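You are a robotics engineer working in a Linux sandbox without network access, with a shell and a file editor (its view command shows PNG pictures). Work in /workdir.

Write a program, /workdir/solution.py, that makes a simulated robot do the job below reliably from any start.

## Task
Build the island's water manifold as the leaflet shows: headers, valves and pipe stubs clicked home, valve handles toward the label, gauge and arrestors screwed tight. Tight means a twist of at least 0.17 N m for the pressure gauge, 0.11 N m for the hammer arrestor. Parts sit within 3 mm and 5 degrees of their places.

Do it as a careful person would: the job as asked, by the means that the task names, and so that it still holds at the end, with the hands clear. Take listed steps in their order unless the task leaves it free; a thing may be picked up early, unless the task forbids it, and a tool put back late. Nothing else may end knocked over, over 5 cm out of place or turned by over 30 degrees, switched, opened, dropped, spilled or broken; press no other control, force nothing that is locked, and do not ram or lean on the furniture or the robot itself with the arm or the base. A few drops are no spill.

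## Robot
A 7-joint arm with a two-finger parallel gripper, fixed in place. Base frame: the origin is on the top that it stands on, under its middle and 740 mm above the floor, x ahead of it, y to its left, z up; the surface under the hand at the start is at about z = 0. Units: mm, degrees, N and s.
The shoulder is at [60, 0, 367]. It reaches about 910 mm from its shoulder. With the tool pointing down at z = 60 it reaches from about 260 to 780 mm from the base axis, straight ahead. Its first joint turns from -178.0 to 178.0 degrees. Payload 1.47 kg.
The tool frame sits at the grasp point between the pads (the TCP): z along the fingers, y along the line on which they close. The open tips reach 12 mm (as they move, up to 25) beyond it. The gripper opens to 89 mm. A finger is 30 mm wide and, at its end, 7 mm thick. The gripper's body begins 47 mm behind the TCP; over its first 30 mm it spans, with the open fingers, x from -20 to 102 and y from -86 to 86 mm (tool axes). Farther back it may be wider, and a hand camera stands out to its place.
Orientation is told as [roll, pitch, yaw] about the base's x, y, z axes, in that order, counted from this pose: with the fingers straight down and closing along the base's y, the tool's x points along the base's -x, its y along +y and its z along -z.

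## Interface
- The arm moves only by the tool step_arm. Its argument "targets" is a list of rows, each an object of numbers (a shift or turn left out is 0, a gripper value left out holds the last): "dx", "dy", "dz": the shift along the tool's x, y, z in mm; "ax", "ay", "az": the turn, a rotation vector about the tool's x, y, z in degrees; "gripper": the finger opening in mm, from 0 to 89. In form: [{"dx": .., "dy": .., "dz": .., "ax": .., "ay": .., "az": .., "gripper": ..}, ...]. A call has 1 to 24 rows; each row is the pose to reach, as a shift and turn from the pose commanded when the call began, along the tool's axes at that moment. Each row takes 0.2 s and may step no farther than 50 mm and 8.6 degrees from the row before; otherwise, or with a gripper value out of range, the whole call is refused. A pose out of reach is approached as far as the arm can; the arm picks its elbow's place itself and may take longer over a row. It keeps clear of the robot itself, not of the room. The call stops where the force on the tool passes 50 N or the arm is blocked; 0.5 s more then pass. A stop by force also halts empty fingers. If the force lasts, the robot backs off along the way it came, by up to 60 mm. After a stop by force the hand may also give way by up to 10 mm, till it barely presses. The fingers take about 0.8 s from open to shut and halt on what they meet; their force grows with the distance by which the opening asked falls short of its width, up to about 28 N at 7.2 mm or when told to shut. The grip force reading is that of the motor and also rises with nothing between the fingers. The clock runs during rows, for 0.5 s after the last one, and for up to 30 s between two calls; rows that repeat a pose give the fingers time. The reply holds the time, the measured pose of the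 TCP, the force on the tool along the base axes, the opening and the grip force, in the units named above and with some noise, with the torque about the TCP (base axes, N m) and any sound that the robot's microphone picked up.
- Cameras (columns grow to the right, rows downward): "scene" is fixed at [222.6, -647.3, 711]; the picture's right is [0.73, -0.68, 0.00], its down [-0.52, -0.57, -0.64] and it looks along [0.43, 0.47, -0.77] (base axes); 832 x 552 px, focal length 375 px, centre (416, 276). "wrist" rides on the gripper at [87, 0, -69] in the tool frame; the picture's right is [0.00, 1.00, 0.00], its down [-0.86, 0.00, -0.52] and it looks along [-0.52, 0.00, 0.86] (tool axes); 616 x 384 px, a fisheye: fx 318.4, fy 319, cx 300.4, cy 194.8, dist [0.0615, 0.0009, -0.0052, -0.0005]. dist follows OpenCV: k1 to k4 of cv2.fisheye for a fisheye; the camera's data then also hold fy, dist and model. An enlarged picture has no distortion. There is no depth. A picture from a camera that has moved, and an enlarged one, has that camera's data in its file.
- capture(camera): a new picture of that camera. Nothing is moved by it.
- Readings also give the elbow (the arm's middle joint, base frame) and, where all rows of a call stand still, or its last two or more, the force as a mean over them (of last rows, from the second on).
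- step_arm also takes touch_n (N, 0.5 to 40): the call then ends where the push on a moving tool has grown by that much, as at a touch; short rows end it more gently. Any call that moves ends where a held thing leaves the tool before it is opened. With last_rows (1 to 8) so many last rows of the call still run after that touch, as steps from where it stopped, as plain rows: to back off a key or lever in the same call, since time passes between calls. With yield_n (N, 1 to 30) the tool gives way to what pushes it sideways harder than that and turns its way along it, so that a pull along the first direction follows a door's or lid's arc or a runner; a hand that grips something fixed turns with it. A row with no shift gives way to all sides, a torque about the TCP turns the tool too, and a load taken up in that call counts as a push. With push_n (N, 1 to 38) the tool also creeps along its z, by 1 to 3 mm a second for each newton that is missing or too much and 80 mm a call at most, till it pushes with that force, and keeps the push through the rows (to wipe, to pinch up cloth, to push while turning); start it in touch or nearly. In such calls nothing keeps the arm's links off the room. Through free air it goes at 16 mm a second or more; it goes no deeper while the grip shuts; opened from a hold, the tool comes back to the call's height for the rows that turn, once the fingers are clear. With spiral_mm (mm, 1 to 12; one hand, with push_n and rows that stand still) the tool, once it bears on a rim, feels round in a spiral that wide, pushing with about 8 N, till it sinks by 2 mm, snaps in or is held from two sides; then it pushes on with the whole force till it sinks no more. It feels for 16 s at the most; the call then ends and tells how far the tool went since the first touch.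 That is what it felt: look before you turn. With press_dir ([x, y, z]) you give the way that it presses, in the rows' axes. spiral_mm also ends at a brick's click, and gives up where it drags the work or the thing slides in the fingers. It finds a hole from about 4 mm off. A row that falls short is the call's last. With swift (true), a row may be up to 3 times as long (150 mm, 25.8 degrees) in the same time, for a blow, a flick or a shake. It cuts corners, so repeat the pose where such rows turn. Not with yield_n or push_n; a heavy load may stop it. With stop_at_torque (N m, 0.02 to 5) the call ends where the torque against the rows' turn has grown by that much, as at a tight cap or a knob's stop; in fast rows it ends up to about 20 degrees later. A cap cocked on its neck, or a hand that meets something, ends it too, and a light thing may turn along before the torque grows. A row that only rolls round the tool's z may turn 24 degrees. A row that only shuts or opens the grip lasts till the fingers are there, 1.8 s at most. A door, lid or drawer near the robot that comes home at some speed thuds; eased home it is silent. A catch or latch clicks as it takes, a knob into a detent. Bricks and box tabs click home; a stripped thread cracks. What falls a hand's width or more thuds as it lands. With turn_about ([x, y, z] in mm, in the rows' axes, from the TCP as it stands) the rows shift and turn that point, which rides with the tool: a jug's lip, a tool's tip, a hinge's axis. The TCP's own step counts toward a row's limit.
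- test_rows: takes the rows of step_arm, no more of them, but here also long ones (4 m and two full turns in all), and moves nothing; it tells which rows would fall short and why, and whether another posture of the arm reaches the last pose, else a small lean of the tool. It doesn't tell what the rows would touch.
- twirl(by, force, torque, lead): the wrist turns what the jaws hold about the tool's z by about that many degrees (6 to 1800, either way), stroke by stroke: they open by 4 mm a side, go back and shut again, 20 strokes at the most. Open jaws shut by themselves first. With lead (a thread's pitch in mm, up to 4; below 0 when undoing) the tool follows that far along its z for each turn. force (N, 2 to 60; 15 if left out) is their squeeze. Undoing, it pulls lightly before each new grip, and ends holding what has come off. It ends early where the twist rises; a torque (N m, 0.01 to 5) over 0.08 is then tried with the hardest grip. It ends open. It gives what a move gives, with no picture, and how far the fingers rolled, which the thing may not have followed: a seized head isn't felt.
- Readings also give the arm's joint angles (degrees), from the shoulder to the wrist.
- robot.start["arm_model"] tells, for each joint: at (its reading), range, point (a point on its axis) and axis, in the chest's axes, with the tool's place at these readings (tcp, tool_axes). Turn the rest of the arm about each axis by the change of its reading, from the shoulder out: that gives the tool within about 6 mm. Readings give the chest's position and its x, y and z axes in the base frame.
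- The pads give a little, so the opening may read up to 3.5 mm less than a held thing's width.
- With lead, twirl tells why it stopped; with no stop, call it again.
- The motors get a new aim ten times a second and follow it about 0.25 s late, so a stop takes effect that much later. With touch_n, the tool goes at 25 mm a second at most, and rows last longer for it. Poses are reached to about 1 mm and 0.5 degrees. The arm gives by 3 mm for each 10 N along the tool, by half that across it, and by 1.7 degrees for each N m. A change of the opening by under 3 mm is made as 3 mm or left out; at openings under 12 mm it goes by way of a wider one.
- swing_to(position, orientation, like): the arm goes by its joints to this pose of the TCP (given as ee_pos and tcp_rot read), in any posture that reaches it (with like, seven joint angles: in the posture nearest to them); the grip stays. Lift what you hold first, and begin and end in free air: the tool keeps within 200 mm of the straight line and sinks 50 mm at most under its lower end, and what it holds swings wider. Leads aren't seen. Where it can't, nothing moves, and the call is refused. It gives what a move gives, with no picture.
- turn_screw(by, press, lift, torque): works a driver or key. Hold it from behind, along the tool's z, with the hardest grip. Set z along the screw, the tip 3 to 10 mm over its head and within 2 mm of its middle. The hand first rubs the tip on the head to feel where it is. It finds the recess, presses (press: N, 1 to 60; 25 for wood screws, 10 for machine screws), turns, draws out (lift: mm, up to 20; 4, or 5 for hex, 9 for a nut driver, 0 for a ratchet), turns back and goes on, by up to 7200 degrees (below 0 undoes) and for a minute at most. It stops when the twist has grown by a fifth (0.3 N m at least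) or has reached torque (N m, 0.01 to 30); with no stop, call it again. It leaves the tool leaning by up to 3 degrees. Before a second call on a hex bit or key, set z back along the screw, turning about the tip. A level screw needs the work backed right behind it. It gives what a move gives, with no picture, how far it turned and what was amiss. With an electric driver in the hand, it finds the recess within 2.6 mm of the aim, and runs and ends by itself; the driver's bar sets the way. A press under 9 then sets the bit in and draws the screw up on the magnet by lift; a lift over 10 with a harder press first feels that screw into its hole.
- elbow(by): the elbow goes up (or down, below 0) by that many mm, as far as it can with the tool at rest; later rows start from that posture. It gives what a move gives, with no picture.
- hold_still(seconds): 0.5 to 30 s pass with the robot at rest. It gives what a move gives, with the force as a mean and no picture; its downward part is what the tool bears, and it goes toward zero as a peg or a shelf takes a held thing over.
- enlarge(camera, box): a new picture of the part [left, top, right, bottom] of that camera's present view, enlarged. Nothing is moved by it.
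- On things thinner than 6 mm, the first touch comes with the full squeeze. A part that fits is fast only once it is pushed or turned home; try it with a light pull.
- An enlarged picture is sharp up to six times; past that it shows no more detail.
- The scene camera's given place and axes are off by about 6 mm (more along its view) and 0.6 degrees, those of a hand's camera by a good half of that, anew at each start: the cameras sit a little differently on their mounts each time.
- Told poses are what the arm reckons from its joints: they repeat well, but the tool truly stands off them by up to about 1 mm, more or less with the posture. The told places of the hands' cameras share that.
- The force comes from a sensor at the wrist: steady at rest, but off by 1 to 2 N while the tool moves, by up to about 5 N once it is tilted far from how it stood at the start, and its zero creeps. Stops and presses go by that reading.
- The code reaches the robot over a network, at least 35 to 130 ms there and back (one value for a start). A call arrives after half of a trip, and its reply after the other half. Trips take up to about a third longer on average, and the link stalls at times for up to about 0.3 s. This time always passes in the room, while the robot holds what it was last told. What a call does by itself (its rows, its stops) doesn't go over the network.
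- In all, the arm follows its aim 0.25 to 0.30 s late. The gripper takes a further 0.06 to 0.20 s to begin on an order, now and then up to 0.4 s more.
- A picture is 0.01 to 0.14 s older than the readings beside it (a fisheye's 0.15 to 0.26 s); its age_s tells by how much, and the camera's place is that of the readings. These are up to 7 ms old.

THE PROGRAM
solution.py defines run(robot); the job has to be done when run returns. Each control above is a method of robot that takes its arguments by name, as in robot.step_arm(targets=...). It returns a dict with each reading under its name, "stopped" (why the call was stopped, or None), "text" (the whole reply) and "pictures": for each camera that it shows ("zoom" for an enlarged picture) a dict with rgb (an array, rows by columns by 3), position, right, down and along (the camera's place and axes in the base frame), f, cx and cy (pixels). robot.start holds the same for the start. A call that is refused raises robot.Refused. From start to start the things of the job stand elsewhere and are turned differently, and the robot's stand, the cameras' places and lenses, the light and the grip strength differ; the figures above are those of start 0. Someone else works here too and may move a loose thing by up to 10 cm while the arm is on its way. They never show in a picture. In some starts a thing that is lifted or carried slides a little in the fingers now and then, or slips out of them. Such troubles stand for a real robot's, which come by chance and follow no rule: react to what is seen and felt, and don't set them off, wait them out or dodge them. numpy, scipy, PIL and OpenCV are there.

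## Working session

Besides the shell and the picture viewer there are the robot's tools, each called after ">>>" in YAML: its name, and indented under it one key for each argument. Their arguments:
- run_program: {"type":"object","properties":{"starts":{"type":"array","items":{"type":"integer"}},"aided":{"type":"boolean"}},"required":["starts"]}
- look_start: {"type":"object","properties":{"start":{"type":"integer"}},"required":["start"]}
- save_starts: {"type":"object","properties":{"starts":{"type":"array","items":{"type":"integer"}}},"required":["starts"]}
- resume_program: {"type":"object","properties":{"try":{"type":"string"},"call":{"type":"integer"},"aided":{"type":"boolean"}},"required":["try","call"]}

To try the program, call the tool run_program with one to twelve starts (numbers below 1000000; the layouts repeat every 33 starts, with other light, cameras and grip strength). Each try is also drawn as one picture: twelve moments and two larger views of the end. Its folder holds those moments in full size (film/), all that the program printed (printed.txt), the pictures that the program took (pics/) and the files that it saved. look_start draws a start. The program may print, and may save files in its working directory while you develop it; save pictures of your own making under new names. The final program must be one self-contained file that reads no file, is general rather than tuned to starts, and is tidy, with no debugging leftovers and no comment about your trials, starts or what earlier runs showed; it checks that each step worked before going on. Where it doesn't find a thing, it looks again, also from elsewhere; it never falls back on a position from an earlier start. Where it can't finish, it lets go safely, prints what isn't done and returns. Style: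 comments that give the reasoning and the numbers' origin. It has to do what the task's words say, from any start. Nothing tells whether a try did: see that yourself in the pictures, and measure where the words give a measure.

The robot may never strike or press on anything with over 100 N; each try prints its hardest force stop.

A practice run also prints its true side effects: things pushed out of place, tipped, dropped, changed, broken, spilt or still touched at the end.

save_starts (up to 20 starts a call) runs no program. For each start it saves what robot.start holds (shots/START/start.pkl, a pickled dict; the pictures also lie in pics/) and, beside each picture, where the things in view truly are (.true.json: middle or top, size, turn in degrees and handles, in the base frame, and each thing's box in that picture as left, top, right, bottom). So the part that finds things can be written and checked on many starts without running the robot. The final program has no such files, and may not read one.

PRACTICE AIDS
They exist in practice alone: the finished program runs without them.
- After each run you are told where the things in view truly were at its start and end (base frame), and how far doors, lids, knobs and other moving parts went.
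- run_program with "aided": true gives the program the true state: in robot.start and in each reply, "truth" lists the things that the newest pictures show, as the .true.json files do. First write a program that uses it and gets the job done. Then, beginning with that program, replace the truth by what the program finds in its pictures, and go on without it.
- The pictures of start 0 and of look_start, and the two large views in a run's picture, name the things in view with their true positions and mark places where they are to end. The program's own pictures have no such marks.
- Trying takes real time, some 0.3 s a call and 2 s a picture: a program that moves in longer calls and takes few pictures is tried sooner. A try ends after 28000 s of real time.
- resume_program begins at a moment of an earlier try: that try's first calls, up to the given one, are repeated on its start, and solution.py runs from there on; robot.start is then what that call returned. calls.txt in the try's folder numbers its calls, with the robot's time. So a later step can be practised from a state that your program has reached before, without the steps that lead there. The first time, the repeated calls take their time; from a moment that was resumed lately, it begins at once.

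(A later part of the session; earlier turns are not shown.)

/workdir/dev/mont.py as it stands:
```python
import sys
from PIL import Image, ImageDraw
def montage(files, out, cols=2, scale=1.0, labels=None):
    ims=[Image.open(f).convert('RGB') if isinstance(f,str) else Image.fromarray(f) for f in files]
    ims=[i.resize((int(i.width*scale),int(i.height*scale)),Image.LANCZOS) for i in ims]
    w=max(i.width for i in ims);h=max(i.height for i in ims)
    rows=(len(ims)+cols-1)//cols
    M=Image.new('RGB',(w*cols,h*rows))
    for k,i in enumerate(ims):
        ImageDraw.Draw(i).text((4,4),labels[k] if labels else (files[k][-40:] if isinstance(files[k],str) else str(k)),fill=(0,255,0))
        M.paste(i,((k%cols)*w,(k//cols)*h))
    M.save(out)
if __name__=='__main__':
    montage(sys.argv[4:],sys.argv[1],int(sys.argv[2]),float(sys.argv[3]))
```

```bash
cd /workdir && cat src/60_arm.py src/70_bench.py
```

```text
# ---------------------------------------------------------------------------------------------
# Driving the arm
# ---------------------------------------------------------------------------------------------

class Setback(Exception):
    """A step has not worked; the hand is to get clear, and the step is to be tried afresh."""


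class Camera:
    """A camera, with what has been learnt of its true seat on its carrier and of its colour cast."""

    def __init__(self, robot, name, carrier):
        self.robot, self.name = robot, name
        self.mount, self.grey = np.eye(4), np.ones(3)
        self.lens = self.view(robot.start["pictures"][name], carrier, [])

    def view(self, picture, carrier, hiders):
        return View(picture, carrier, self.mount, self.grey, hiders)

    def look(self, carrier, hiders, point=None, radius=None):
        """The whole picture, or an enlarged one of what lies within the radius of a point."""
        if point is None:
            return self.view(self.robot.capture(camera=self.name)["pictures"][self.name], carrier, hiders)
        # The camera rides on its carrier, so the first picture's lens serves for any pose.
        lens, point = self.lens, carry(self.lens.carrier @ inverse(self.mount) @ inverse(carrier), point)
        half = np.clip(lens.focal[0] * np.arctan(radius / np.linalg.norm(point - lens.eye)), 40, lens.size[1] / 2)
        middle = np.clip(lens.pixels(point), half, lens.size - half)
        reply = self.robot.enlarge(camera=self.name, box=np.r_[middle - half, middle + half].astype(int).tolist())
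        _N[2] = reply.get("truth")  #DBG
        return self.view(reply["pictures"]["zoom"], carrier, hiders)


class Arm:
    """The robot's controls in terms of poses, with the latest readings."""

    def __init__(self, robot):
        self.robot, self.snaps = robot, 0
        self.read(robot.start)
        self.aim = self.tool  # the pose last commanded, from which rows count
        self.wrist = Camera(robot, "wrist", self.tool)
        self.scene = Camera(robot, "scene", pose(robot.start["pictures"]["scene"]["position"]))

    def read(self, reply):
        turned = Rotation.from_euler("xyz", reply["tcp_rot"], degrees=True).as_matrix()
        self.tool = pose(reply["ee_pos"], turned) @ FINGERS_DOWN
        self.joints = np.array(reply["joint angles"], float)
        self.force = np.array(reply.get("mean force") or reply["force"], float)
        self.torque, self.width = np.array(reply["torque"], float), reply["width"]
        self.stopped = reply.get("stopped")
        self.snaps += "snap" in str(reply.get("heard"))

    def call(self, control, aim, **arguments):
        reply = getattr(self.robot, control)(**arguments)
        self.read(reply)
        trace(self, control, arguments, reply, aim)  #DBG
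        # Each landing is off by some 0.4 mm of its own. Farther off, the reading is the better guide.
        self.aim = aim if self.miss(aim) < 1.3 and not self.stopped else self.tool

    def miss(self, T):
        """How far the tool is from T, in mm; a degree counts as 2 mm."""
        way = inverse(self.tool) @ T
        return max(np.linalg.norm(way[:3, 3]), 2 * np.linalg.norm(rotation_vector(way)))

    def rest(self):
        self.call("hold_still", self.aim, seconds=0.5)

    def grip(self, width):
        self.call("step_arm", self.aim, targets=[{"gripper": float(np.clip(width, 0, 89))}])

    def step(self, ways, **options):
        """Runs rows, each given as a pose in the frame of the commanded one."""
        rows = [dict(zip(("dx", "dy", "dz", "ax", "ay", "az"), np.r_[way[:3, 3], rotation_vector(way)].tolist()))
                for way in ways]
        self.call("step_arm", self.aim @ ways[-1], targets=rows, **options)

    def move(self, T, step=30, **options):
        """Goes straight to T in rows of this length; ends early where the robot stops the call."""
        while True:
            way, before = inverse(self.aim) @ T, self.tool
            count = int(max(np.linalg.norm(way[:3, 3]) / step, np.linalg.norm(rotation_vector(way)) / 6)) + 1
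            self.step([blend(np.eye(4), way, (i + 1) / count) for i in range(min(count, 24))], **options)
            if count <= 24 or self.stopped or self.miss(before) < 2:
                return

    def shift(self, by, step=30, **options):
        self.move(shifted(self.aim, by), step, **options)

    def settle(self, T):
        """Goes to a pose in free air near things, feeling its way."""
        for _ in range(3):
            self.move(T, 5, touch_n=6)
            if self.miss(T) < 1.3:
                return
        if self.miss(T) > 3:
            raise Setback("the hand was held up on its way")

    def roll(self, angle, step, sink=0.0, **options):
        """Turns the tool about its own axis, in rows of this many degrees."""
        count = int(abs(angle) / step) + 1
        self.step([pose(Z * sink * (i + 1) / count) @ turn(Z, angle * (i + 1) / count) for i in range(count)], **options)

    @property
    def down(self):
        return (self.aim[:3, :3].T @ -Z).tolist()

    def load(self, change):
        """Changes the force on a tool that is in touch.

        The arm gives by 0.3 mm/N along the tool and half that across it. A push down also bends
        it away from the shoulder, by a measured 0.12 mm/N.
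        """
        axes, outward = self.tool[:3, :3], unit((self.tool[:3, 3] - SHOULDER) * (1, 1, 0))
        self.shift(-axes @ ((0.15, 0.15, 0.3) * (axes.T @ change)) - 0.12 * change[2] * outward, 1.5)

    def bear_down(self, unloaded, limit, lowest):
        """Pushes straight down ever harder, till a snap, this force or this height of the tool."""
        snaps, held = self.snaps, 0
        for _ in range(14):
            push = self.force - unloaded
            note("  push", push, "over lowest", self.tool[2, 3] - lowest, self.tool[:2, 3])  #DBG
            held += push[2] > limit - 4
            if self.snaps > snaps or held > 2 or self.tool[2, 3] < lowest:
                break
            self.load(np.r_[-0.8 * push[:2], min(10, limit - push[2])])
            if self.stopped:
                break

    def rock(self, radius):
        """Takes a tool that bears down once round a small circle, as one wiggles a tight fitting."""
        circle = [radius * min(1, k / 2, (22 - k) / 2) * heading(20 * k) for k in range(1, 23)]
        self.step([pose(self.aim[:3, :3].T @ shift) for shift in circle])

    def ease_off(self, unloaded):
        for _ in range(2):
            if np.linalg.norm(self.force - unloaded) > 5:
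                self.load(unloaded - self.force)

    def raise_elbow(self):
        """Rows let the elbow drift aside; with it up, the arm is in the postures that are planned with."""
        if abs(self.joints[2]) > 60:
            self.call("elbow", self.aim, by=300)

    def hop(self, joints, halvings=3):
        """With a load, swing_to refuses a path that tilts the tool much; half of it tilts less."""
        T = forward(joints)[0, 0]
        angles = Rotation.from_matrix((T @ FINGERS_DOWN)[:3, :3]).as_euler("xyz", degrees=True)
        try:
            self.call("swing_to", T, position=T[:3, 3].tolist(), orientation=angles.tolist(), like=joints.tolist())
        except self.robot.Refused as refusal:
            note("   refused", self.joints, joints, str(refusal)[:20])  #DBG
            if halvings and np.abs(joints - self.joints).max() > 8 and not folded(joints):
                self.hop((self.joints + joints) / 2, halvings - 1)
                self.hop(joints, halvings - 1)
            else:
                self.move(T)
        if self.miss(T) > 25:
            raise Setback("the arm did not get where it was sent")

    def follow(self, route, holding):
        """Goes through these postures in hops that are short enough to keep to the planned path."""
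        width = self.width
        for end in route:
            start = self.joints
            count = int(np.abs(end - start).max() / (35 if holding else 50)) + 1
            for joints in np.linspace(start, end, count + 1)[1:]:
                if np.abs(joints - self.joints).max() > 1.5:
                    self.hop(joints)
                if holding and self.width < width - 6:
                    raise Setback("the part slipped out of the fingers")

    def look(self, point=None, radius=None):
        """A view from the wrist."""
        self.rest()  # the fisheye's picture is up to 0.26 s old
        hiders = [(finger_shapes(round(self.width)) + HAND_BODY[:1], self.tool), (STAND, np.eye(4))]
        view = self.wrist.look(self.tool, hiders, point, radius); view.state = ("wrist", self.tool, round(self.width), self.joints); return view  #DBG
        return self.wrist.look(self.tool, hiders, point, radius)

    def look_from_afar(self, point, radius):
        """A view from the fixed camera, in which the arm may be in the way."""
        _, forearm, wrist = forward(self.joints)[:, 0]
        hiders = [(finger_shapes(round(self.width)) + HAND_BODY, self.tool), (FOREARM_SHAPE, forearm),
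                  (WRIST_SHAPE, wrist), (STAND, np.eye(4))]
        view = self.scene.look(self.scene.lens.carrier, hiders, point, radius); view.state = ("scene", self.tool, round(self.width), self.joints); return view  #DBG
        return self.scene.look(self.scene.lens.carrier, hiders, point, radius)

# ---------------------------------------------------------------------------------------------
# Keeping track of the things on the bench, and moving them
# ---------------------------------------------------------------------------------------------

CONFIRMED = 0.5  # the share of its outline that has to show where a thing is thought to be
OVER_ALL = 300  # the leaflet, the tallest thing, is 265 mm high
# Six looks from 520 mm cover the bench; in the board's frame.
SURVEY = [(-400, -110), (-400, 230), (0, 230), (400, 230), (400, -110), (0, 0)]


class Bench:
    """What is known of the bench, and the handling of its parts."""

    def __init__(self, robot):
        self.arm = Arm(robot)
        self.things = []
        self.held, self.hold = None, None  # the part in the fingers, and its pose in the tool's frame
        self.traces = []  # the places at which things were lost from sight
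        self.scene_usable = True

    @property
    def board(self):
        return self.things[0].pose

    def others(self, thing):
        return [other for other in self.things if other is not thing]

    def space(self, without=None):
        """The obstacles. Till the leaflet has been found, the arm stays above its height."""
        seen = any(thing.kind is LEAFLET for thing in self.things)
        return Space(self.others(without or self.held), 0 if seen else OVER_ALL)

    def missing(self, kind):
        return kind.count - sum(thing.kind is kind for thing in self.things)

    def travel(self, joints):
        load = carry(self.hold, self.held.kind.points[::4]) if self.held else np.zeros((0, 3))
        route = self.space().route(self.arm.joints, joints, self.arm.width, load)
        if route is None:
            raise Setback("no clear way for the arm")
        self.arm.follow(route, self.held is not None)

    def go_and_look(self, point, distance, radius=None, **wishes):
        """A view of a point from above; of all round it, unless a radius is given."""
        if self.arm.width < 85:
            self.arm.grip(89)
        space = self.space()
        for further in (0, 70, 150):
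            joints = space.lookout(point, distance + further, self.arm.joints, **wishes)
            if joints is not None:
                self.travel(joints)
                return self.arm.look(point, radius) if radius else self.arm.look()
        raise Setback("no place to look from")

    # ----- finding things -----

    def survey(self):
        """Finds the board, calibrates the camera on it, and finds all the rest."""
        arm, views = self.arm, []
        arm.shift(Z * max(0, OVER_ALL + 60 - arm.tool[2, 3]))
        arm.raise_elbow()
        for bearing in (0, -35, 35):
            views.append(self.go_and_look(heading(bearing) * 340, 520, roll=bearing - 90))
            views = self.balanced(arm.wrist, views)
            self.things = locate(views, BOARD, [], 1)
            if self.things:
                break
        else:
            raise Setback("the board is nowhere to be seen")
        # With the hand this high, the fixed camera has a free view of the board.
        afar = [arm.look_from_afar(carry(self.board, X * x), radius) for x, radius in ((0, 380), (-100, 150), (100, 150))]
        views = self.balanced(arm.wrist, views + list(self.views_of_bench(SURVEY[:-1])))
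        self.adjust_wrist_camera(views)
        for view in views:
            view.strike_out(self.things)
        self.add_missing(views)
        # Only close views from several sides tell the camera's place from its turn.
        along = azimuth(self.board[:3, 0])
        close = [self.go_and_look(self.board[:3, 3], 260, 200, bearing=along + side, roll=along + roll)
                 for side, roll in ((0, 90), (90, 0), (180, 270), (90, 180))]
        self.adjust_wrist_camera(views + close)
        self.review(views + close, self.things)
        self.adjust_scene_camera(self.balanced(arm.scene, afar))
        self.restock(KINDS)
        note("board", self.board[:3, 3], azimuth(self.board[:3, 0]), "grey", (arm.wrist.grey * 100).round(), (arm.scene.grey * 100).round())  #DBG
        pickle.dump([(KINDS.index(t.kind), t.pose) for t in self.things], open("things.pkl", "wb"))  #DBG

    def views_of_bench(self, places):
        places = [carry(self.board, (*place, -BOARD_TOP)) for place in places]
        if np.linalg.norm(places[-1] - self.arm.tool[:3, 3]) < np.linalg.norm(places[0] - self.arm.tool[:3, 3]):
            places.reverse()
        for place in places:
            with contextlib.suppress(Setback):  # the other looks overlap this one
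                yield self.go_and_look(place, 520, roll=azimuth(place - SHOULDER) - 90)

    @staticmethod
    def balanced(camera, views):
        """The same views with the colour cast that they show taken out."""
        camera.grey = bench_grey([view.picture["rgb"] for view in views[:1 if camera.name == "scene" else None]])
        out = [camera.view(view.picture, view.carrier, view.hiders) for view in views]  #DBG
        for a, b in zip(out, views): a.state = b.state  #DBG
        return out  #DBG
        return [camera.view(view.picture, view.carrier, view.hiders) for view in views]

    def adjust_wrist_camera(self, views):
        """Its seat is off by some 3.5 mm and 0.35 degrees; the bench is level and near z = 0."""
        board = self.things[0]
        level = frame((*board.place[:2], BOARD_TOP), Z, board.pose[:3, 0])
        board.pose, self.arm.wrist.mount, met = calibrate(
            views, level, [thing.body for thing in self.others(board)], (3.5, 0.35), (10, 10, 0.3, 3))
        note("calibrated", met, self.arm.wrist.mount[:3, 3], rotation_vector(self.arm.wrist.mount) * 10, board.place)  #DBG
        board.built = True
        if met < CONFIRMED:
            raise Setback("the board does not show clearly")

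    def adjust_scene_camera(self, views):
        """Its seat is off by some 6 mm and 0.6 degrees; the board's place is known by now."""
        others = [thing.body for thing in self.things[1:]]
        _, self.arm.scene.mount, met = calibrate(views, self.board, others, (8, 0.6), [0.01] * 4)
        note("scene", met, self.arm.scene.mount[:3, 3], rotation_vector(self.arm.scene.mount) * 10)  #DBG
        record("scene", self.arm, views, BOARD, self.board, others, self.board, met)  #DBG
        self.scene_usable = met > CONFIRMED

    def add_missing(self, views, least=LIKELY):
        for kind in KINDS:
            if self.missing(kind):
                found = locate(views, kind, self.things, self.missing(kind), least)
                note("found", kind, len(found), "of", self.missing(kind), *[t.place.round() for t in found])  #DBG
                self.things += found

    def level(self, thing):
        """The height of what lies under a loose thing: the board or the bench."""
        return BOARD_TOP if (np.abs(carry(inverse(self.board), thing.place)[:2]) < (180, 108)).all() else 0

    def confirm(self, views, thing):
        """Refines a loose thing's pose. False if it should show in the views but doesn't, None if hidden."""
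        others = neighbours(self.others(thing), thing.kind, thing.pose)
        shares = [in_view(view, thing, others) for view in views]
        ranked = sorted(zip(shares, views), key=lambda entry: np.linalg.norm(entry[1].eye - thing.place) / (entry[0] + 0.01))
        useful = [view for share, view in ranked if share > 0.35][:3]
        if not useful:
            return None
        T, met = refit(useful, thing, others, self.level(thing))
        note("  confirm", thing.kind, thing.place, met, max(shares), off(thing.pose, T), to="fits.txt")  #DBG
        record("confirm", self.arm, useful, thing.kind, thing.pose, others, T, met)  #DBG
        if met >= CONFIRMED:
            thing.pose = T
        return True if met >= CONFIRMED else False if max(shares) > 0.6 else None

    def forget(self, thing):
        note("lost sight of", thing.kind, thing.place)  #DBG
        self.things.remove(thing)
        self.traces.append(thing.place * (1, 1, 0))

    def review(self, views, things):
        """Brings these things up to date, and forgets those that are no longer where they were."""
        for thing in [thing for thing in things if not thing.built]:
            if self.confirm(views, thing) is False and thing.kind is not LEAFLET:
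                self.forget(thing)

    def restock(self, kinds):
        """Looks for things of these kinds that are missing: where they were lost, then all over."""
        def looks():
            while self.traces:
                place = self.traces.pop()
                yield self.go_and_look(place, 380)
                yield self.go_and_look(place, 300, bearing=azimuth(place - SHOULDER) + 100)
            yield from self.views_of_bench(SURVEY)

        views, more = [], looks()
        while any(self.missing(kind) for kind in kinds):
            view = next(more, None)
            if view is None:
                # What is left may lie in shadow: take a poorer match, to be checked from close by.
                self.add_missing(views, 0.9)
                break
            self.review([view], [thing for thing in self.things if np.linalg.norm(thing.place - view.eye) < 560])
            view.strike_out(self.things)
            views.append(view)
            self.add_missing(views[-2:])
        self.traces.clear()

    def inspect(self, thing):
        """Looks over a part and its surroundings. Returns the view."""
        view = self.go_and_look(thing.place, 180 + thing.kind.radius)
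        self.review([view], [other for other in self.things
                             if np.linalg.norm(other.place - thing.place) < 140 + other.kind.radius + thing.kind.radius])
        if self.traces:
            raise Setback("something is no longer where it was")
        return view

    # ----- taking and setting down -----

    def pick(self, thing, grasp, stance, overview):
        """Takes a part and lifts it clear."""
        arm, planned = self.arm, thing.pose
        self.travel(stance.joints)
        arm.grip(max(stance.opening, 50))  # the camera looks through between the fingers
        view = arm.look(thing.place, thing.kind.radius + 25)
        if self.confirm([view], thing) is False:
            self.forget(thing)
            raise Setback(f"the {thing.kind} is no longer where it was")
        alone = thing.pose
        if np.linalg.norm(alone[:3, 3] - planned[:3, 3]) < 3:
            self.confirm([view, overview], thing)
        note("  pick", thing.kind, thing.place, "alone", off(planned, alone), "both", off(planned, thing.pose))  #DBG
        # The plan moves with the part over the bench, but keeps its height and its slant.
        lengthwise = 2 if abs(planned[2, 2]) < 0.9 else 0
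        yaw = 0 if thing.kind.round and lengthwise == 0 else (
            azimuth(thing.pose[:3, lengthwise]) - azimuth(planned[:3, lengthwise]) + 180) % 360 - 180
        shift = (thing.place - planned[:3, 3]) * (1, 1, 0)
        if np.linalg.norm(shift) > 5 or abs(yaw) > 6:
            raise Setback(f"the {thing.kind} has shifted")
        thing.pose = pose(shift) @ turn(Z, yaw, planned[:3, 3]) @ planned
        T = thing.pose @ grasp.pose
        exit_shifts = self.space(thing).way_out(thing, T, grasp.width)
        if exit_shifts is None:
            raise Setback(f"the {thing.kind} is stuck under the robot's plate")
        arm.grip(stance.opening)
        arm.settle(shifted(T, stance.way * 32))
        arm.move(T, 2.5, touch_n=5)
        if arm.miss(T) > 3:
            raise Setback(f"the fingers met something on their way to the {thing.kind}")
        aim = carry(inverse(arm.tool), T[:3, 3])
        arm.grip(0)
        note("  gripped", arm.width, "of", grasp.width, "aim", aim, "F", arm.force, "tilt", angle_between(T[:3, 2], -Z), "open", stance.opening)  #DBG
        if not grasp.width - 4 < arm.width < grasp.width + 2:
            arm.grip(stance.opening)
            raise Setback(f"the fingers did not close on the {thing.kind}")
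        # Closing has drawn the part into the middle between the fingers.
        self.held, self.hold = thing, pose(aim * (1, 0, 1)) @ inverse(grasp.pose)
        for shift in exit_shifts:
            arm.move(shifted(T, shift), 4, touch_n=15)
        arm.move(shifted(T, sum(exit_shifts[-1:]) + Z * 30), 5, touch_n=20)
        if arm.stopped:
            raise Setback(f"the {thing.kind} does not come free")
        arm.move(shifted(T, sum(exit_shifts[-1:]) * (1 - Z) + stance.way * LIFT), 20)

    def still_held(self):
        if self.arm.width < 9:
            raise Setback("the part slipped out of the fingers")

    def check_hold(self):
        """Measures how the part sits in the fingers, in which it may have slid or tipped."""
        self.still_held()
        arm, kind = self.arm, self.held.kind
        middle = carry(arm.tool, self.hold[:3, 3])
        views = [arm.look(middle, min(kind.radius + 12, 110))]
        _N[1] = _N[2]  #DBG
        if self.scene_usable:
            views.append(arm.look_from_afar(middle, kind.radius + 20))
        _N[2] = (_N[1] or []) + (_N[2] or [])  #DBG
        T = arm.tool @ self.hold
        others = neighbours(self.others(self.held), kind, T)
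        fitted = refit_held(views, kind, T, arm.width, others)
        record("hold", arm, views, kind, T, others, fitted, 0)  #DBG
        if fitted is None:
            raise Setback(f"the {kind} can't be made out in the fingers")
        self.hold = inverse(arm.tool) @ fitted

    def bring(self, goals, height):
        """Carries the held part to this height over the best goal. Returns that goal and the stance."""
        width = self.arm.width
        for looked in (False, True):
            self.still_held()
            put = self.space().put(Grasp(inverse(self.hold), round(width), 0), goals, self.arm.joints)
            if put is None:
                raise Setback(f"the {self.held.kind} can't be put there as it is held")
            _, goal, stance = put
            if self.arm.miss(stance.above) > 60 + LIFT * looked:
                self.travel(stance.joints)
                looked = False
            self.arm.settle(shifted(stance.tool, Z * height))
            if not looked:
                self.check_hold()
            # The goal stays unless the part has slid so far that another is better.
            goals = [(cost - 2 * (T is goal), T) for cost, T in goals]
        return goal, stance

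    def let_go(self, stance):
        """Opens the fingers and draws the hand back."""
        self.held.pose = self.arm.tool @ self.hold
        self.held = None
        self.arm.grip(stance.opening)
        self.arm.shift(stance.way * 20, 4, touch_n=12)
        self.arm.shift(stance.way * (LIFT - 20), 15, touch_n=12)

    def set_down(self, goals):
        """Sets the held part down on the bench, gently, at one of these goals."""
        thing = self.held
        goal, stance = self.bring(goals, 35)
        T = goal @ inverse(self.hold)
        self.arm.move(shifted(T, -Z * 1.5), 2, touch_n=4)
        note("  set down", thing.kind, goal[:3, 3], "short by", self.arm.tool[2, 3] - T[2, 3], self.arm.force)  #DBG
        self.let_go(stance)
        thing.pose = at_rest(thing.kind, thing.pose, 0)

    def recover(self):
        """After a setback: frees the hand of what it holds, and gets it clear."""
        arm = self.arm
        if self.held and arm.width < 9:
            self.held.pose = arm.tool @ self.hold
            self.forget(self.held)
            self.held = None
        if self.held:
            try:
                arm.shift(Z * 40, 5, touch_n=15)
                self.set_down(self.space().layovers(self.held, []))
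            except Setback as setback:
                note("  recover:", setback)  #DBG
                if arm.width > 9:
                    arm.shift(-Z * arm.tool[2, 3], 3, touch_n=4)
                    arm.grip(arm.width + 10)
                self.held.pose = arm.tool @ self.hold
                self.forget(self.held)
                self.held = None
        if arm.tool[2, 3] < 200:
            arm.shift(unit(Z - arm.tool[:3, 1] * arm.tool[2, 1]) * min(LIFT, 200 - arm.tool[2, 3]), 6, touch_n=15)
```

```bash
cd /workdir && cat src/80_job.py; cat dev/lib.py; cat dev/build.py dev/edit.py dev/lg
```

```text
# ---------------------------------------------------------------------------------------------
# The job
# ---------------------------------------------------------------------------------------------

# How far each part goes into its seat, and how much of that way is free of force (measured).
FITS = {"header": (21, 8), "gauge": (8, 8), "arrestor": (8, 8), "valve": (20, 6), "stub": (20, 16)}
# The twist that counts as tight, and the one aimed at: just short of the thread's end (N m).
TWISTS = {"gauge": (0.17, 0.29), "arrestor": (0.11, 0.19)}
THREAD = 4  # a screwed part sinks by this much
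# Push fits take up to about 35 N; a part slides in the grip from some 24 N on; the robot stops at 50 N.
GRIP_PUSH, FIRM_PUSH = 24, 41


class Seat:
    """A place for a part, at an offset in the frame of the thing or the seat that carries it."""

    def __init__(self, kind, base, offset):
        self.kind, self.base, self.offset = kind, base, offset
        self.part, self.done, self.setbacks = None, False, 0

    @property
    def pose(self):
        return (self.base.part.pose if isinstance(self.base, Seat) else self.base.pose) @ self.offset

    @property
    def goals(self):
        """(cost, pose) pairs. A valve swivels when home, so its handle can be turned afterwards."""
        if self.kind.name == "header":
            return [(0, self.pose)]
        ends = (UPRIGHT, END_OVER_END) if self.kind.name in ("valve", "stub") else (UPRIGHT,)
        return [((2 + abs(spin) / 120) * (spin != 0 and self.kind.name == "valve"), self.pose @ turn(Z, spin) @ end)
                for spin in range(-160, 181, 20) for end in ends]


def leaflet_steps(board):
    """The leaflet's steps 2 to 5, each as queues of seats; the queues of a step may take turns.

    The gauge comes before the arrestor next to it, which would be in the way of the turning
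    fingers, and each row is filled away from its arrestor, so that the hand has the open side.
    """
    headers = {colour: Seat(HEADERS[colour], board, pose((HEADER_MIDDLE[colour], y, CLIP_FLOOR + TUBE_HEIGHT)))
               for colour, y in ROW.items()}

    def on(colour, kind, x, height):
        return Seat(kind, headers[colour], pose((x - HEADER_MIDDLE[colour], 0, height)) @ turn(Z, -90))

    def in_port(colour, kind, x):
        return on(colour, kind, x, PORT_TOP - FITS[kind.name][0] - kind.corners[:, 2].min())

    valves = {colour: [on(colour, VALVES[colour], x, SPIGOT_TOP + 10) for x in SPIGOTS[colour]] for colour in ROW}
    return [[[seat] for seat in headers.values()],
            [[in_port("blue", GAUGE, PORTS["blue"][0]), in_port("blue", ARRESTOR, PORTS["blue"][1])],
             [in_port("red", ARRESTOR, PORTS["red"][0])]],
            list(valves.values()),
            [[Seat(STUBS[colour], valve, pose(Z * 50)) for valve in valves[colour]] for colour in ROW]]


class Job(Bench):
    """The building of the manifold."""

    # ----- getting a part to its seat -----

    def loose(self, kind):
        return [thing for thing in self.things if thing.kind is kind and not thing.built]

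    def easiest(self, seats):
        """The (seat, part) that can be joined most easily; one that needs a layover if none can at once."""
        pairs = [(seat, thing) for seat in seats for thing in self.loose(seat.kind)]
        if not pairs:
            raise Setback(f"no {seats[0].kind} can be found")
        best = (np.inf, min(pairs, key=lambda pair: pair[1].mishaps))
        for seat, thing in pairs:
            plan = self.space(thing).transfer(thing.kind, thing.pose, seat.goals)
            cost = plan[0] + 2 * thing.mishaps if plan else np.inf
            best = min(best, (cost, (seat, thing)), key=lambda entry: entry[0])
            if cost < 1.5:
                break
        return best[1]

    def fetch(self, seat, thing):
        """Takes the part, and is True if it can go to its seat. Else it eases the next try."""
        view = self.inspect(thing)
        space = self.space(thing)
        direct = space.transfer(thing.kind, thing.pose, seat.goals, thing.mishaps)
        note("plan", thing.kind, thing.place, direct and direct[0], "t", _N[0])  #DBG
        if not direct or direct[0] > 5.5:
            layovers = space.layovers(thing, seat.goals)
            plan = space.transfer(thing.kind, thing.pose, layovers, thing.mishaps)
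            note("  layover", plan and (round(plan[0], 1), plan[3][:3, 3]))  #DBG
            if plan and (not direct or plan[0] + 3 < direct[0]):
                self.pick(thing, plan[1], plan[2], view)
                self.set_down(layovers)
                return False
        if direct:
            self.pick(thing, direct[1], direct[2], view)
            return True
        self.make_room(thing)
        return False

    def make_room(self, thing):
        """Moves away a loose part that keeps the hand from this one."""
        fixed = [other for other in self.others(thing) if other.built or other.kind.name not in FITS]
        space, options = Space(fixed), []
        for grasp in grasps(thing.kind, thing.pose):
            stance = space.stance(thing.pose @ grasp.pose, grasp.width)
            if stance and leaves_room(thing.kind, grasp):
                hand = carry(stance.tool, np.vstack(hand_points(stance.opening)))
                blockers = [other for other in self.others(thing) if other not in fixed
                            and min(other.gap(hand + stance.way * out).min() for out in (0, 30, 60)) < 6]
                options += [(len(blockers) + (grasp.cost + stance.cost) / 4, blockers)] if blockers else []
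        for _, blockers in sorted(options, key=lambda entry: entry[0])[:3]:
            for blocker in blockers:
                self.move_aside(blocker)
                return
        raise Setback(f"the hand can't get at the {thing.kind}")

    def move_aside(self, thing):
        view = self.inspect(thing)
        space = self.space(thing)
        places = space.layovers(thing, [])
        plan = space.transfer(thing.kind, thing.pose, places, thing.mishaps)
        if not plan:
            raise Setback(f"the {thing.kind} is in the way and can't be moved")
        self.pick(thing, plan[1], plan[2], view)
        self.set_down(places)

    def insert(self, seat):
        """Puts the held part into its seat, pushes it in as far as the grip allows, and lets go."""
        arm, thing = self.arm, self.held
        depth, free = FITS[thing.kind.name]
        goal, stance = self.bring(seat.goals, depth + 14)
        T = goal @ inverse(self.hold)
        arm.settle(shifted(T, Z * (depth + 4)))
        arm.rest()
        unloaded, snaps = arm.force, arm.snaps

        def entered():
            """Sunk past the rim, and no farther aside than a spiral from a near miss leads."""
            shift = arm.tool[:3, 3] - T[:3, 3]
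            return shift[2] < depth - 4 and np.linalg.norm(shift[:2]) < 5.5

        arm.move(shifted(T, Z * (depth - free)), 1.2, touch_n=5)
        note("  insert", thing.kind, "of", depth, "F", arm.force - unloaded, off(T, arm.tool), "tilt", angle_between(T[:3, 2], -Z))  #DBG
        if not entered():
            arm.step([np.eye(4)] * 3, push_n=10, spiral_mm=4, press_dir=arm.down)
            note("  spiralled F", arm.force - unloaded, off(T, arm.tool))  #DBG
            if not entered():
                raise Setback(f"the {thing.kind} does not find its way in")
        self.still_held()
        if thing.kind.name not in TWISTS:
            arm.bear_down(unloaded, GRIP_PUSH, T[2, 3] - 4)
            note("  pushed", off(T, arm.tool), arm.snaps - snaps)  #DBG
        arm.ease_off(unloaded)
        self.let_go(stance)
        # It is in its seat, at whatever turn about its axis it was brought.
        thing.pose, thing.built, thing.clicked = goal, True, arm.snaps > snaps
        if goal[2, 2] < 0:
            thing.pose = goal @ END_OVER_END
        seat.part = thing

    # ----- making it fast -----

    def press(self, thing):
        """Presses a part home with the fingertips, which can't slip as a grip does. True at a click."""
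        arm, kind = self.arm, thing.kind
        # A header is pressed on the spigot that stands between its two clips. A valve snaps only
        # when it stands straight, so the fingers are spread to bear on its rim on all sides.
        along = SPIGOTS[kind.colour][0] - HEADER_MIDDLE[kind.colour] if kind.name == "header" else 0
        opening = 13 if kind.name == "valve" else 0
        stance = self.space(thing).pressing(carry(thing.pose, (along, 0, kind.corners[:, 2].max())), opening)
        if not stance:
            raise Setback(f"no room to press the {kind} home")
        self.travel(stance.joints)
        arm.grip(opening)
        arm.settle(shifted(stance.tool, Z * (FITS[kind.name][0] + 6)))
        arm.rest()
        unloaded, snaps, lowest = arm.force, arm.snaps, stance.tool[2, 3] - 3
        arm.move(shifted(stance.tool, -Z * 4), 1.5, touch_n=4)
        note("  touch", off(stance.tool, arm.tool), arm.force - unloaded, "tilt", angle_between(stance.tool[:3, 2], -Z), "w", arm.width)  #DBG
        if arm.snaps == snaps:
            arm.bear_down(unloaded, FIRM_PUSH, lowest)
        for radius in (1.5, 3, 4.5):
            if arm.snaps == snaps and arm.tool[2, 3] > lowest and not arm.stopped:
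                arm.rock(radius)
                note("  rocked", radius, off(stance.tool, arm.tool), arm.force - unloaded)  #DBG
        note("  pressed", off(stance.tool, arm.tool), arm.force - unloaded, arm.snaps - snaps)  #DBG
        arm.ease_off(unloaded)
        arm.move(stance.above, 10)
        return arm.snaps > snaps

    def grip_for_turning(self, thing, wanted):
        """Brings the open fingers round a built-in part from above. Returns the pose and the stroke."""
        width, holds = HOLDS[thing.kind.name]
        T = frame(thing.place, Z, X) @ slanted(0, holds[0][1], 0, width, 1)
        plan = self.space(thing).stroke(T, width, wanted)
        if not plan:
            raise Setback(f"no room to turn the {thing.kind}")
        T, joints, angle = plan
        self.travel(joints)
        self.arm.grip(width + 10)
        self.arm.settle(shifted(T, Z * 24))
        self.arm.settle(T)
        note("  turning", thing.kind, angle, self.arm.joints.round())  #DBG
        return T, angle

    def tighten(self, thing):
        """Screws a part in by strokes till the wrist feels the twist that is aimed at."""
        arm = self.arm
        needed, aim = TWISTS[thing.kind.name]
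        width = HOLDS[thing.kind.name][0]
        T, span = self.grip_for_turning(thing, 150)
        total, held_back, careful = 0, 0, 0
        # The thread takes three turns; twice that many mean that it has not caught.
        while total < 2200:
            arm.rest()
            unloaded, zero = arm.force, arm.torque[2]
            arm.grip(0)
            if abs(arm.width - width) > 4:
                arm.grip(width + 10)
                raise Setback(f"the {thing.kind} is not between the fingers")
            start, turned, twist = arm.tool, 0, 0
            while turned < span - 4 and twist < aim:
                before = turned
                if careful:
                    arm.roll(3, 3.1)
                else:
                    arm.roll(span - turned, 12, 1.2 * (turned == 0), stop_at_torque=0.9 * needed + 0.02)
                turned = (rotation_vector(inverse(start) @ arm.tool)[2] + 30) % 360 - 30
                twist = arm.torque[2] - zero
                # A stop by torque comes late and backs off, so the end is felt for in small steps.
                careful = 8 if arm.stopped or twist > 0.6 * needed else max(0, careful - 1)
                held_back += twist > 1.3 * needed
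                note("  stroke", round(total + turned), twist, "F", arm.force - unloaded, "z", arm.tool[2, 3] - T[2, 3])  #DBG
                if "blocked" in str(arm.stopped) or held_back > 12 or turned < before - 30:
                    break
            total += max(turned, 20)
            if twist >= aim or held_back > 12:
                arm.roll(-1.7 * twist, 3)  # the arm is wound up by 1.7 degrees per N m
                arm.grip(width + 10)
                arm.shift(Z * 45, 8, touch_n=12)
                thing.pose = shifted(thing.pose, -Z * THREAD)
                return
            # A tool that turns off the part's axis is pushed aside, by 6.7 N for each mm.
            swing = (turn(-Z, turned) - np.eye(4))[:2, :2]
            if turned > 50:
                offset = np.linalg.solve(swing, (arm.force - unloaded)[:2] / 6.7)
                T = shifted(T, np.r_[np.clip(-0.6 * offset, -1, 1), 0])
            arm.grip(width + 10)
            arm.roll(-turned, 23)
            arm.move(T)
        arm.shift(Z * 45, 8, touch_n=12)
        raise Setback(f"the {thing.kind} turns without getting tight")

    def measure(self, thing):
        """Looks at a built-in part from close by. Returns its pose as seen, or None if it isn't there."""
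        kind, T = thing.kind, thing.pose
        others = neighbours(self.others(thing), kind, T)
        freedoms = [(X, None, 2), (Y, None, 2), (Z, None, 2), (X, T[:3, 3], 1), (Y, T[:3, 3], 1),
                    (Z, T[:3, 3], 8 if kind.name == "valve" else 0.3)]
        views = []
        for side in (0, 120, 240):
            bearing = azimuth(T[:3, 0]) + side + (90 if kind.name == "header" else 20)
            views.append(self.go_and_look(thing.place, 150 + kind.radius / 2, kind.radius + 15, bearing=bearing))
            fitted, met = fit(views, kind.solids, T, freedoms, 6, others)
            note("  measure", kind, len(views), met, off(T, fitted))  #DBG
            record("measure", self.arm, views, kind, T, others, fitted, met)  #DBG
            if met > CONFIRMED and len(views) > (kind.name == "header"):
                return fitted
        return None

    def aim_handle(self, seat, seen):
        """Turns a valve on its spigot till its handle points to the label."""
        arm, thing = self.arm, seat.part
        for _ in range(6):
            spin = (azimuth(seen[:3, 0]) - azimuth(seat.pose[:3, 0]) + 180) % 360 - 180
            thing.pose = seat.pose @ turn(Z, spin)
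            note("  spin", spin)  #DBG
            if abs(spin) < 2:
                return
            _, angle = self.grip_for_turning(thing, spin)
            arm.grip(0)
            start = arm.tool
            arm.roll(angle, 8, stop_at_torque=0.3)
            thing.pose = thing.pose @ turn(-Z, rotation_vector(inverse(start) @ arm.tool)[2])
            arm.grip(arm.width + 10)
            arm.shift(Z * 45, 8, touch_n=12)
            seen = thing.pose if abs(spin - angle) > 10 else self.measure(thing)
            if seen is None:
                break
        raise Setback(f"the handle of a {thing.kind} does not come round to the label")

    def make_fast(self, seat):
        """Checks that the part is in its seat, and clicks it home or screws it tight."""
        thing, name = seat.part, seat.kind.name
        if name not in TWISTS and not thing.clicked:
            thing.clicked = self.press(thing)
        seen = self.measure(thing)
        if seen is None or np.linalg.norm((seen - thing.pose)[:3, 3]) > 6:
            seat.part, thing.built = None, False
            self.forget(thing)
            raise Setback(f"the {thing.kind} has not stayed in its seat")
        if name in TWISTS:
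            self.tighten(thing)
        elif not thing.clicked:
            raise Setback(f"the {thing.kind} does not click home")
        elif name == "valve":
            self.aim_handle(seat, seen)
        elif name == "header":
            # The clips fix all but its place along them.
            thing.pose = seat.pose @ pose(X * carry(inverse(seat.pose), seen[:3, 3])[0])
        seat.done = True

    # ----- the whole -----

    def advance(self, seats):
        """Does the next thing toward filling one of these seats."""
        seat = next((seat for seat in seats if seat.part), None)
        thing = None
        try:
            if seat is None:
                seat = seats[0]
                self.restock(KINDS if self.traces else [seat.kind for seat in seats if not self.loose(seat.kind)])
                seat, thing = self.easiest(seats)
                if not self.fetch(seat, thing):
                    seat.setbacks += 0.5
                    return
                self.insert(seat)
            self.make_fast(seat)
            note("DONE", seat.kind, "t", _N[0], "cpu", time.process_time())  #DBG
        except (Setback, self.arm.robot.Refused) as setback:
            note("SETBACK", seat.kind, setback, "t", _N[0])  #DBG
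            seat.setbacks += 1
            seat.trouble = setback
            if thing:
                thing.mishaps += 1
            self.recover()

    def build(self, steps):
        for queues in steps:
            while True:
                waiting = [[seat for seat in queue if not seat.done and seat.setbacks < 8
                            and (not isinstance(seat.base, Seat) or seat.base.done)] for queue in queues]
                seats = [queue[0] for queue in waiting if queue]
                if not seats:
                    break
                pickle.dump(self.snapshot(steps), open(f"state_{_N[0]:.1f}.pkl", "wb"))  #DBG
                self.advance(seats)

    def snapshot(self, steps):  #DBG
        seats = [s for qs in steps for q in qs for s in q]  #DBG
        return dict(cams={c.name: (c.mount, c.grey) for c in (self.arm.wrist, self.arm.scene)}, traces=self.traces, things=[(KINDS.index(t.kind), t.pose, t.built, t.clicked) for t in self.things],  #DBG
                    seats=[(s.part and self.things.index(s.part), s.done) for s in seats])  #DBG


@guarded  #DBG
def run(robot):
    job = Job(robot)
    job.survey()
    steps = leaflet_steps(job.things[0])
    job.build(steps)
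    job.recover()
    left = [seat for queues in steps for queue in queues for seat in queue if not seat.done]
    print("not done:", [str(seat.kind) for seat in left])
import sys,glob,json,pickle,os
sys.path.insert(0,'/workdir/dev')
import numpy as np
from PIL import Image
from mont import montage
np.set_printoptions(precision=2,suppress=True,linewidth=170)
for _f in sorted(glob.glob('/workdir/src/*.py')):
    exec(compile(open(_f).read(),_f,'exec'))
def load(path):
    path=path[:-4] if path.endswith('.png') else path
    d=json.load(open(path+'.json')); d['rgb']=np.array(Image.open(path+'.png').convert('RGB'))
    if 'dist' in d: d['dist']=np.array(d['dist'])
    return d
def fixpose(f): return pose(f[:3],Rotation.from_rotvec(f[3:6],degrees=True).as_matrix())
def draw(view,things,im=None,scale=1,reach=1.5,colour=None):
    if im is None: im=cv2.resize(np.uint8(np.clip(view.rgb,0,255)),None,fx=scale,fy=scale,interpolation=cv2.INTER_CUBIC)
    for solids,T in things:
        o=Outline(view,solids,T).search(reach)
        if not len(o.points): continue
        good=(o.strength>.5)&(abs(o.misfit(T))<np.maximum(.8,1.3/o.scale))
        for p,g in zip((o.expected+.5)*scale-.5,good): cv2.circle(im,(int(p[0]*8),int(p[1]*8)),8 if view.bend is None else 4,colour or ((0,255,0) if g else (255,0,255)),-1,cv2.LINE_AA,3)
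    return im
def ortho(s,O,U,V,ur,vr,sc,grid=10):
    u=np.arange(ur[0],ur[1],1/sc);v=np.arange(vr[1],vr[0],-1/sc)
    P=np.array(O)+u[None,:,None]*np.array(U)+v[:,None,None]*np.array(V)
    m=s.pixels(P).astype(np.float32); im=np.uint8(np.clip(cv2.remap(s.rgb,m[...,0],m[...,1],cv2.INTER_CUBIC),0,255))
    if grid:
        o=im.copy()
        for g in np.arange(np.ceil(ur[0]/grid)*grid,ur[1],grid): x=int(round((g-ur[0])*sc)); cv2.line(o,(x,0),(x,len(v)),(0,255,0),1)
        for g in np.arange(np.ceil(vr[0]/grid)*grid,vr[1],grid): y=int(round((vr[1]-g)*sc)); cv2.line(o,(0,y),(len(u),y),(0,255,0),1)
        im=cv2.addWeighted(im,.7,o,.3,0); k=max(1,int(np.ceil(35/(grid*sc))))*grid
        for g in np.arange(np.ceil(ur[0]/k)*k,ur[1],k): cv2.putText(im,f'{g:.0f}',(int((g-ur[0])*sc)+1,len(v)-3),0,.4,(255,255,0))
        for g in np.arange(np.ceil(vr[0]/k)*k,vr[1],k): cv2.putText(im,f'{g:.0f}',(1,int((vr[1]-g)*sc)-1),0,.4,(255,255,0))
    return im
def shapefit(views,build,par,place,pp,doubts=None,reaches=(4,3,2,1.5,1.5),mountfree=False,log=True):
    """fit shape parameters (dict) and pose parameters (array; place(pp)->T, may set view poses)"""
    from scipy.optimize import least_squares
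    keys=list(par); x0=np.r_[[par[k] for k in keys],pp]; x=x0.copy(); n=len(keys)
    for r in reaches:
        S=build(dict(zip(keys,x[:n]))); T=place(x[n:])
        os_=[Outline(v,S,T).search(r) for v in views]
        C=np.vstack([s.corners for s in S]); D=[]
        for i in range(n):
            y=x[:n].copy(); y[i]+=.01; D.append((np.vstack([s.corners for s in build(dict(zip(keys,y)))])-C)/.01)
        D=np.array(D); own=np.concatenate([[i]*len(s.corners) for i,s in enumerate(S)]); col=np.array([S[i].colour for i in own])
        M=[]
        for o in os_:
            m=np.zeros((n,len(o.points),3))
            for j,p in enumerate(o.points):
                best=(9,)
                for i,s in enumerate(S):
                    if s.colour!=o.palette[j] or abs((s.planes[:,:3]@p+s.planes[:,3]).max())>.05: continue
                    idx=np.where(own==i)[0]; d=C[idx]-p; L=np.linalg.norm(d,axis=1)+1e-9; c=(d/L[:,None])@(d/L[:,None]).T
                    a,b=np.unravel_index(c.argmin(),c.shape)
                    if c[a,b]<best[0]: best=(c[a,b],idx[a],idx[b],L[b]/(L[a]+L[b]))
                if len(best)>1: m[:,j]=D[:,best[1]]*best[3]+D[:,best[2]]*(1-best[3])
            M.append(m)
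        base=[o.points.copy() for o in os_]; xb=x.copy()
        def res(y):
            T=place(y[n:]); out=[]
            for o,b,m in zip(os_,base,M):
                o.points=b+np.tensordot(y[:n]-xb[:n],m,1); out.append(o.misfit(T)*np.sqrt(o.weights*o.strength*np.minimum(1,o.scale/2)))
            return np.concatenate(out+[(y-x0)*.03])
        s=least_squares(res,x,loss='cauchy',f_scale=r/6); x=s.x
    print({k:round(float(v),2) for k,v in zip(keys,x[:n])},x[n:],'support',round(support(os_,place(x[n:])),2),'med',np.median(abs(s.fun[s.fun!=0])).round(3))
    return build(dict(zip(keys,x[:n]))),place(x[n:]),x[n:]
def truth(s):
    out={}
    for c in ('scene','wrist'):
        d=json.load(open(f'/workdir/shots/{s%33}/pics/000_{c}.true.json'))
        for t in d['things']: out[(t['name'],tuple(t['centre']))]=t
    return list(out.values())
def survey_pics(run): return [load(f) for f in sorted(glob.glob(f'/workdir/runs/{run}/pics/*_wrist.png'))[1:7]]
MOUNT=pose([87,0,-69],np.c_[[0,1,0],[-.856,0,-.517],[-.517,0,.856]])
def mkview(p,mount=np.eye(4),grey=np.ones(3),w=88,tool=None):
    if tool is None:
        told=pose(p['position'],Rotation.from_matrix(np.c_[p['right'],p['down'],p['along']]).as_matrix()); tool=told@inverse(MOUNT)
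    return View(p,tool,mount,grey,[(finger_shapes(w),tool),(STAND,np.eye(4))])
COL={'blue':(60,110,255),'red':(230,40,40),'copper':(200,110,60),'brass':(220,190,60),'wood':(190,160,110),'white':(240,240,240),'black':(20,20,20),'plain':(150,150,150)}
def topdown(things,extra=(),x=(-150,850),y=(-900,800),sc=0.45,title=''):
    im=np.full((int((x[1]-x[0])*sc),int((y[1]-y[0])*sc),3),100,np.uint8)
    S=[(s.colour,carry(T,s.corners)) for solids,T in [t.body for t in things]+[(STAND[:3],np.eye(4))]+list(extra) for s in solids]
    for c,P in sorted(S,key=lambda e:e[1][:,2].max()):
        h=cv2.convexHull(np.int32(np.c_[(y[1]-P[:,1]),(x[1]-P[:,0])]*sc*16)); cv2.fillConvexPoly(im,h,COL[c],cv2.LINE_AA,4)
    cv2.putText(im,title,(5,15),0,.5,(255,255,0)); return im
def rested(t):
    if t.kind is not BOARD:
        R=max(t.kind.rests,key=lambda R:R[2,:3]@t.pose[2,:3]); a=np.argmin(abs(R[2,:3])); t.pose=pose([*t.place[:2],0])@turn(Z,azimuth(t.pose[:3,a])-azimuth(R[:3,a]))@R
    return t
def layout(r): return [rested(Thing(KINDS[i],T)) for i,T in pickle.load(open(f'/tmp/k{r}.pkl','rb'))]
def records(run):
    out=[]; f=open(f'/workdir/runs/{run}/fits.pkl','rb')
    while True:
        try: out.append(pickle.load(f))
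        except EOFError: return out
@functools.cache
def _index(run): return [(p[:-5],json.load(open(p))) for p in sorted(glob.glob(f'/workdir/runs/{run}/pics/*.json')) if 'true' not in p]
def views_of(run,r):
    V=[]
    for pos,along,f,chk,carrier,(cam,tool,w,q) in r['views']:
        C=[e[0] for e in _index(run) if np.linalg.norm(np.array(e[1]['position'])-pos)<.15 and abs(e[1]['f']-f)<.2 and np.abs(np.array(e[1]['along'])-along).max()<2e-4]
        for p in C:
            d=load(p)
            if int(d['rgb'][::16,::16].sum())==chk: break
        if cam=='wrist': H=[(finger_shapes(w)+HAND_BODY[:1],tool),(STAND,np.eye(4))]
        else:
            _,fa,wr=forward(q)[:,0]; H=[(finger_shapes(w)+HAND_BODY,tool),(FOREARM_SHAPE,fa),(WRIST_SHAPE,wr),(STAND,np.eye(4))]
        V.append(View(d,carrier,*r['cams'][cam],H)); V[-1].name=os.path.basename(p)
    return V
TN={'header':'header','valve':'valve','stub':'stub','arrestor':'arrestor','gauge':'gauge'}
def true_of(r):
    k=KINDS[r['kind']]; C=[t for t in r['truth'] or [] if k.name in t['name']]
    return min(C,key=lambda t:np.linalg.norm(t['centre']-r['T'][:3,3])) if C else None
def box_middle(k,T): return carry(T,(k.corners.min(0)+k.corners.max(0))/2)
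def others_of(r): return [(KINDS[i].solids,T) for i,T in r['others']]
def overlay(view,solids,T,others=(),reach=1.5):
    im=np.uint8(np.clip(view.rgb,0,255)).copy(); o=Outline(view,solids,T,others).search(reach)
    if len(o.points):
        good=(o.strength>.5)&(abs(o.misfit(T))<np.maximum(.8,1.3/o.scale))
        for p,g in zip(o.expected,good): cv2.circle(im,(int(p[0]*8),int(p[1]*8)),12 if view.bend is None else 5,(0,255,0) if g else (255,0,255),-1,cv2.LINE_AA,3)
    return im
def states(run): return sorted((float(os.path.basename(f)[6:-4]),f) for f in glob.glob(f'/workdir/runs/{run}/state_*.pkl'))
def state(run,t):
    d=pickle.load(open([f for a,f in states(run) if a<=t][-1],'rb')); things=[]
    for i,T,b,c in d['things']: things.append(Thing(KINDS[i],T,b)); things[-1].clicked=c
    return things
import sys,glob
src=''.join(open(f).read() for f in sorted(glob.glob('/workdir/src/*.py')))
if 'final' in sys.argv: src=''.join(l for l in src.splitlines(True) if '#DBG' not in l)
open('/workdir/solution.py','w').write(src); compile(src,'s','exec'); print(len(src.splitlines()),'lines')
def sub(f,a,b):
    f='/workdir/src/'+f; s=open(f).read(); assert s.count(a)==1,(f,s.count(a),a); open(f,'w').write(s.replace(a,b))
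def between(f,a,b,new):
    """replace from the start of a up to (not including) b"""
    f='/workdir/src/'+f; s=open(f).read(); assert s.count(a)==1,(f,s.count(a),a); i=s.index(a); j=s.index(b,i+1) if b else len(s); open(f,'w').write(s[:i]+new+s[j:])
#!/bin/bash
# dev/lg RUN [pattern] : compact log
grep -v -e candidate -e '^found' -e 'the force on the tool changed' /workdir/runs/$1/log.txt | cut -c1-${W:-170}
```

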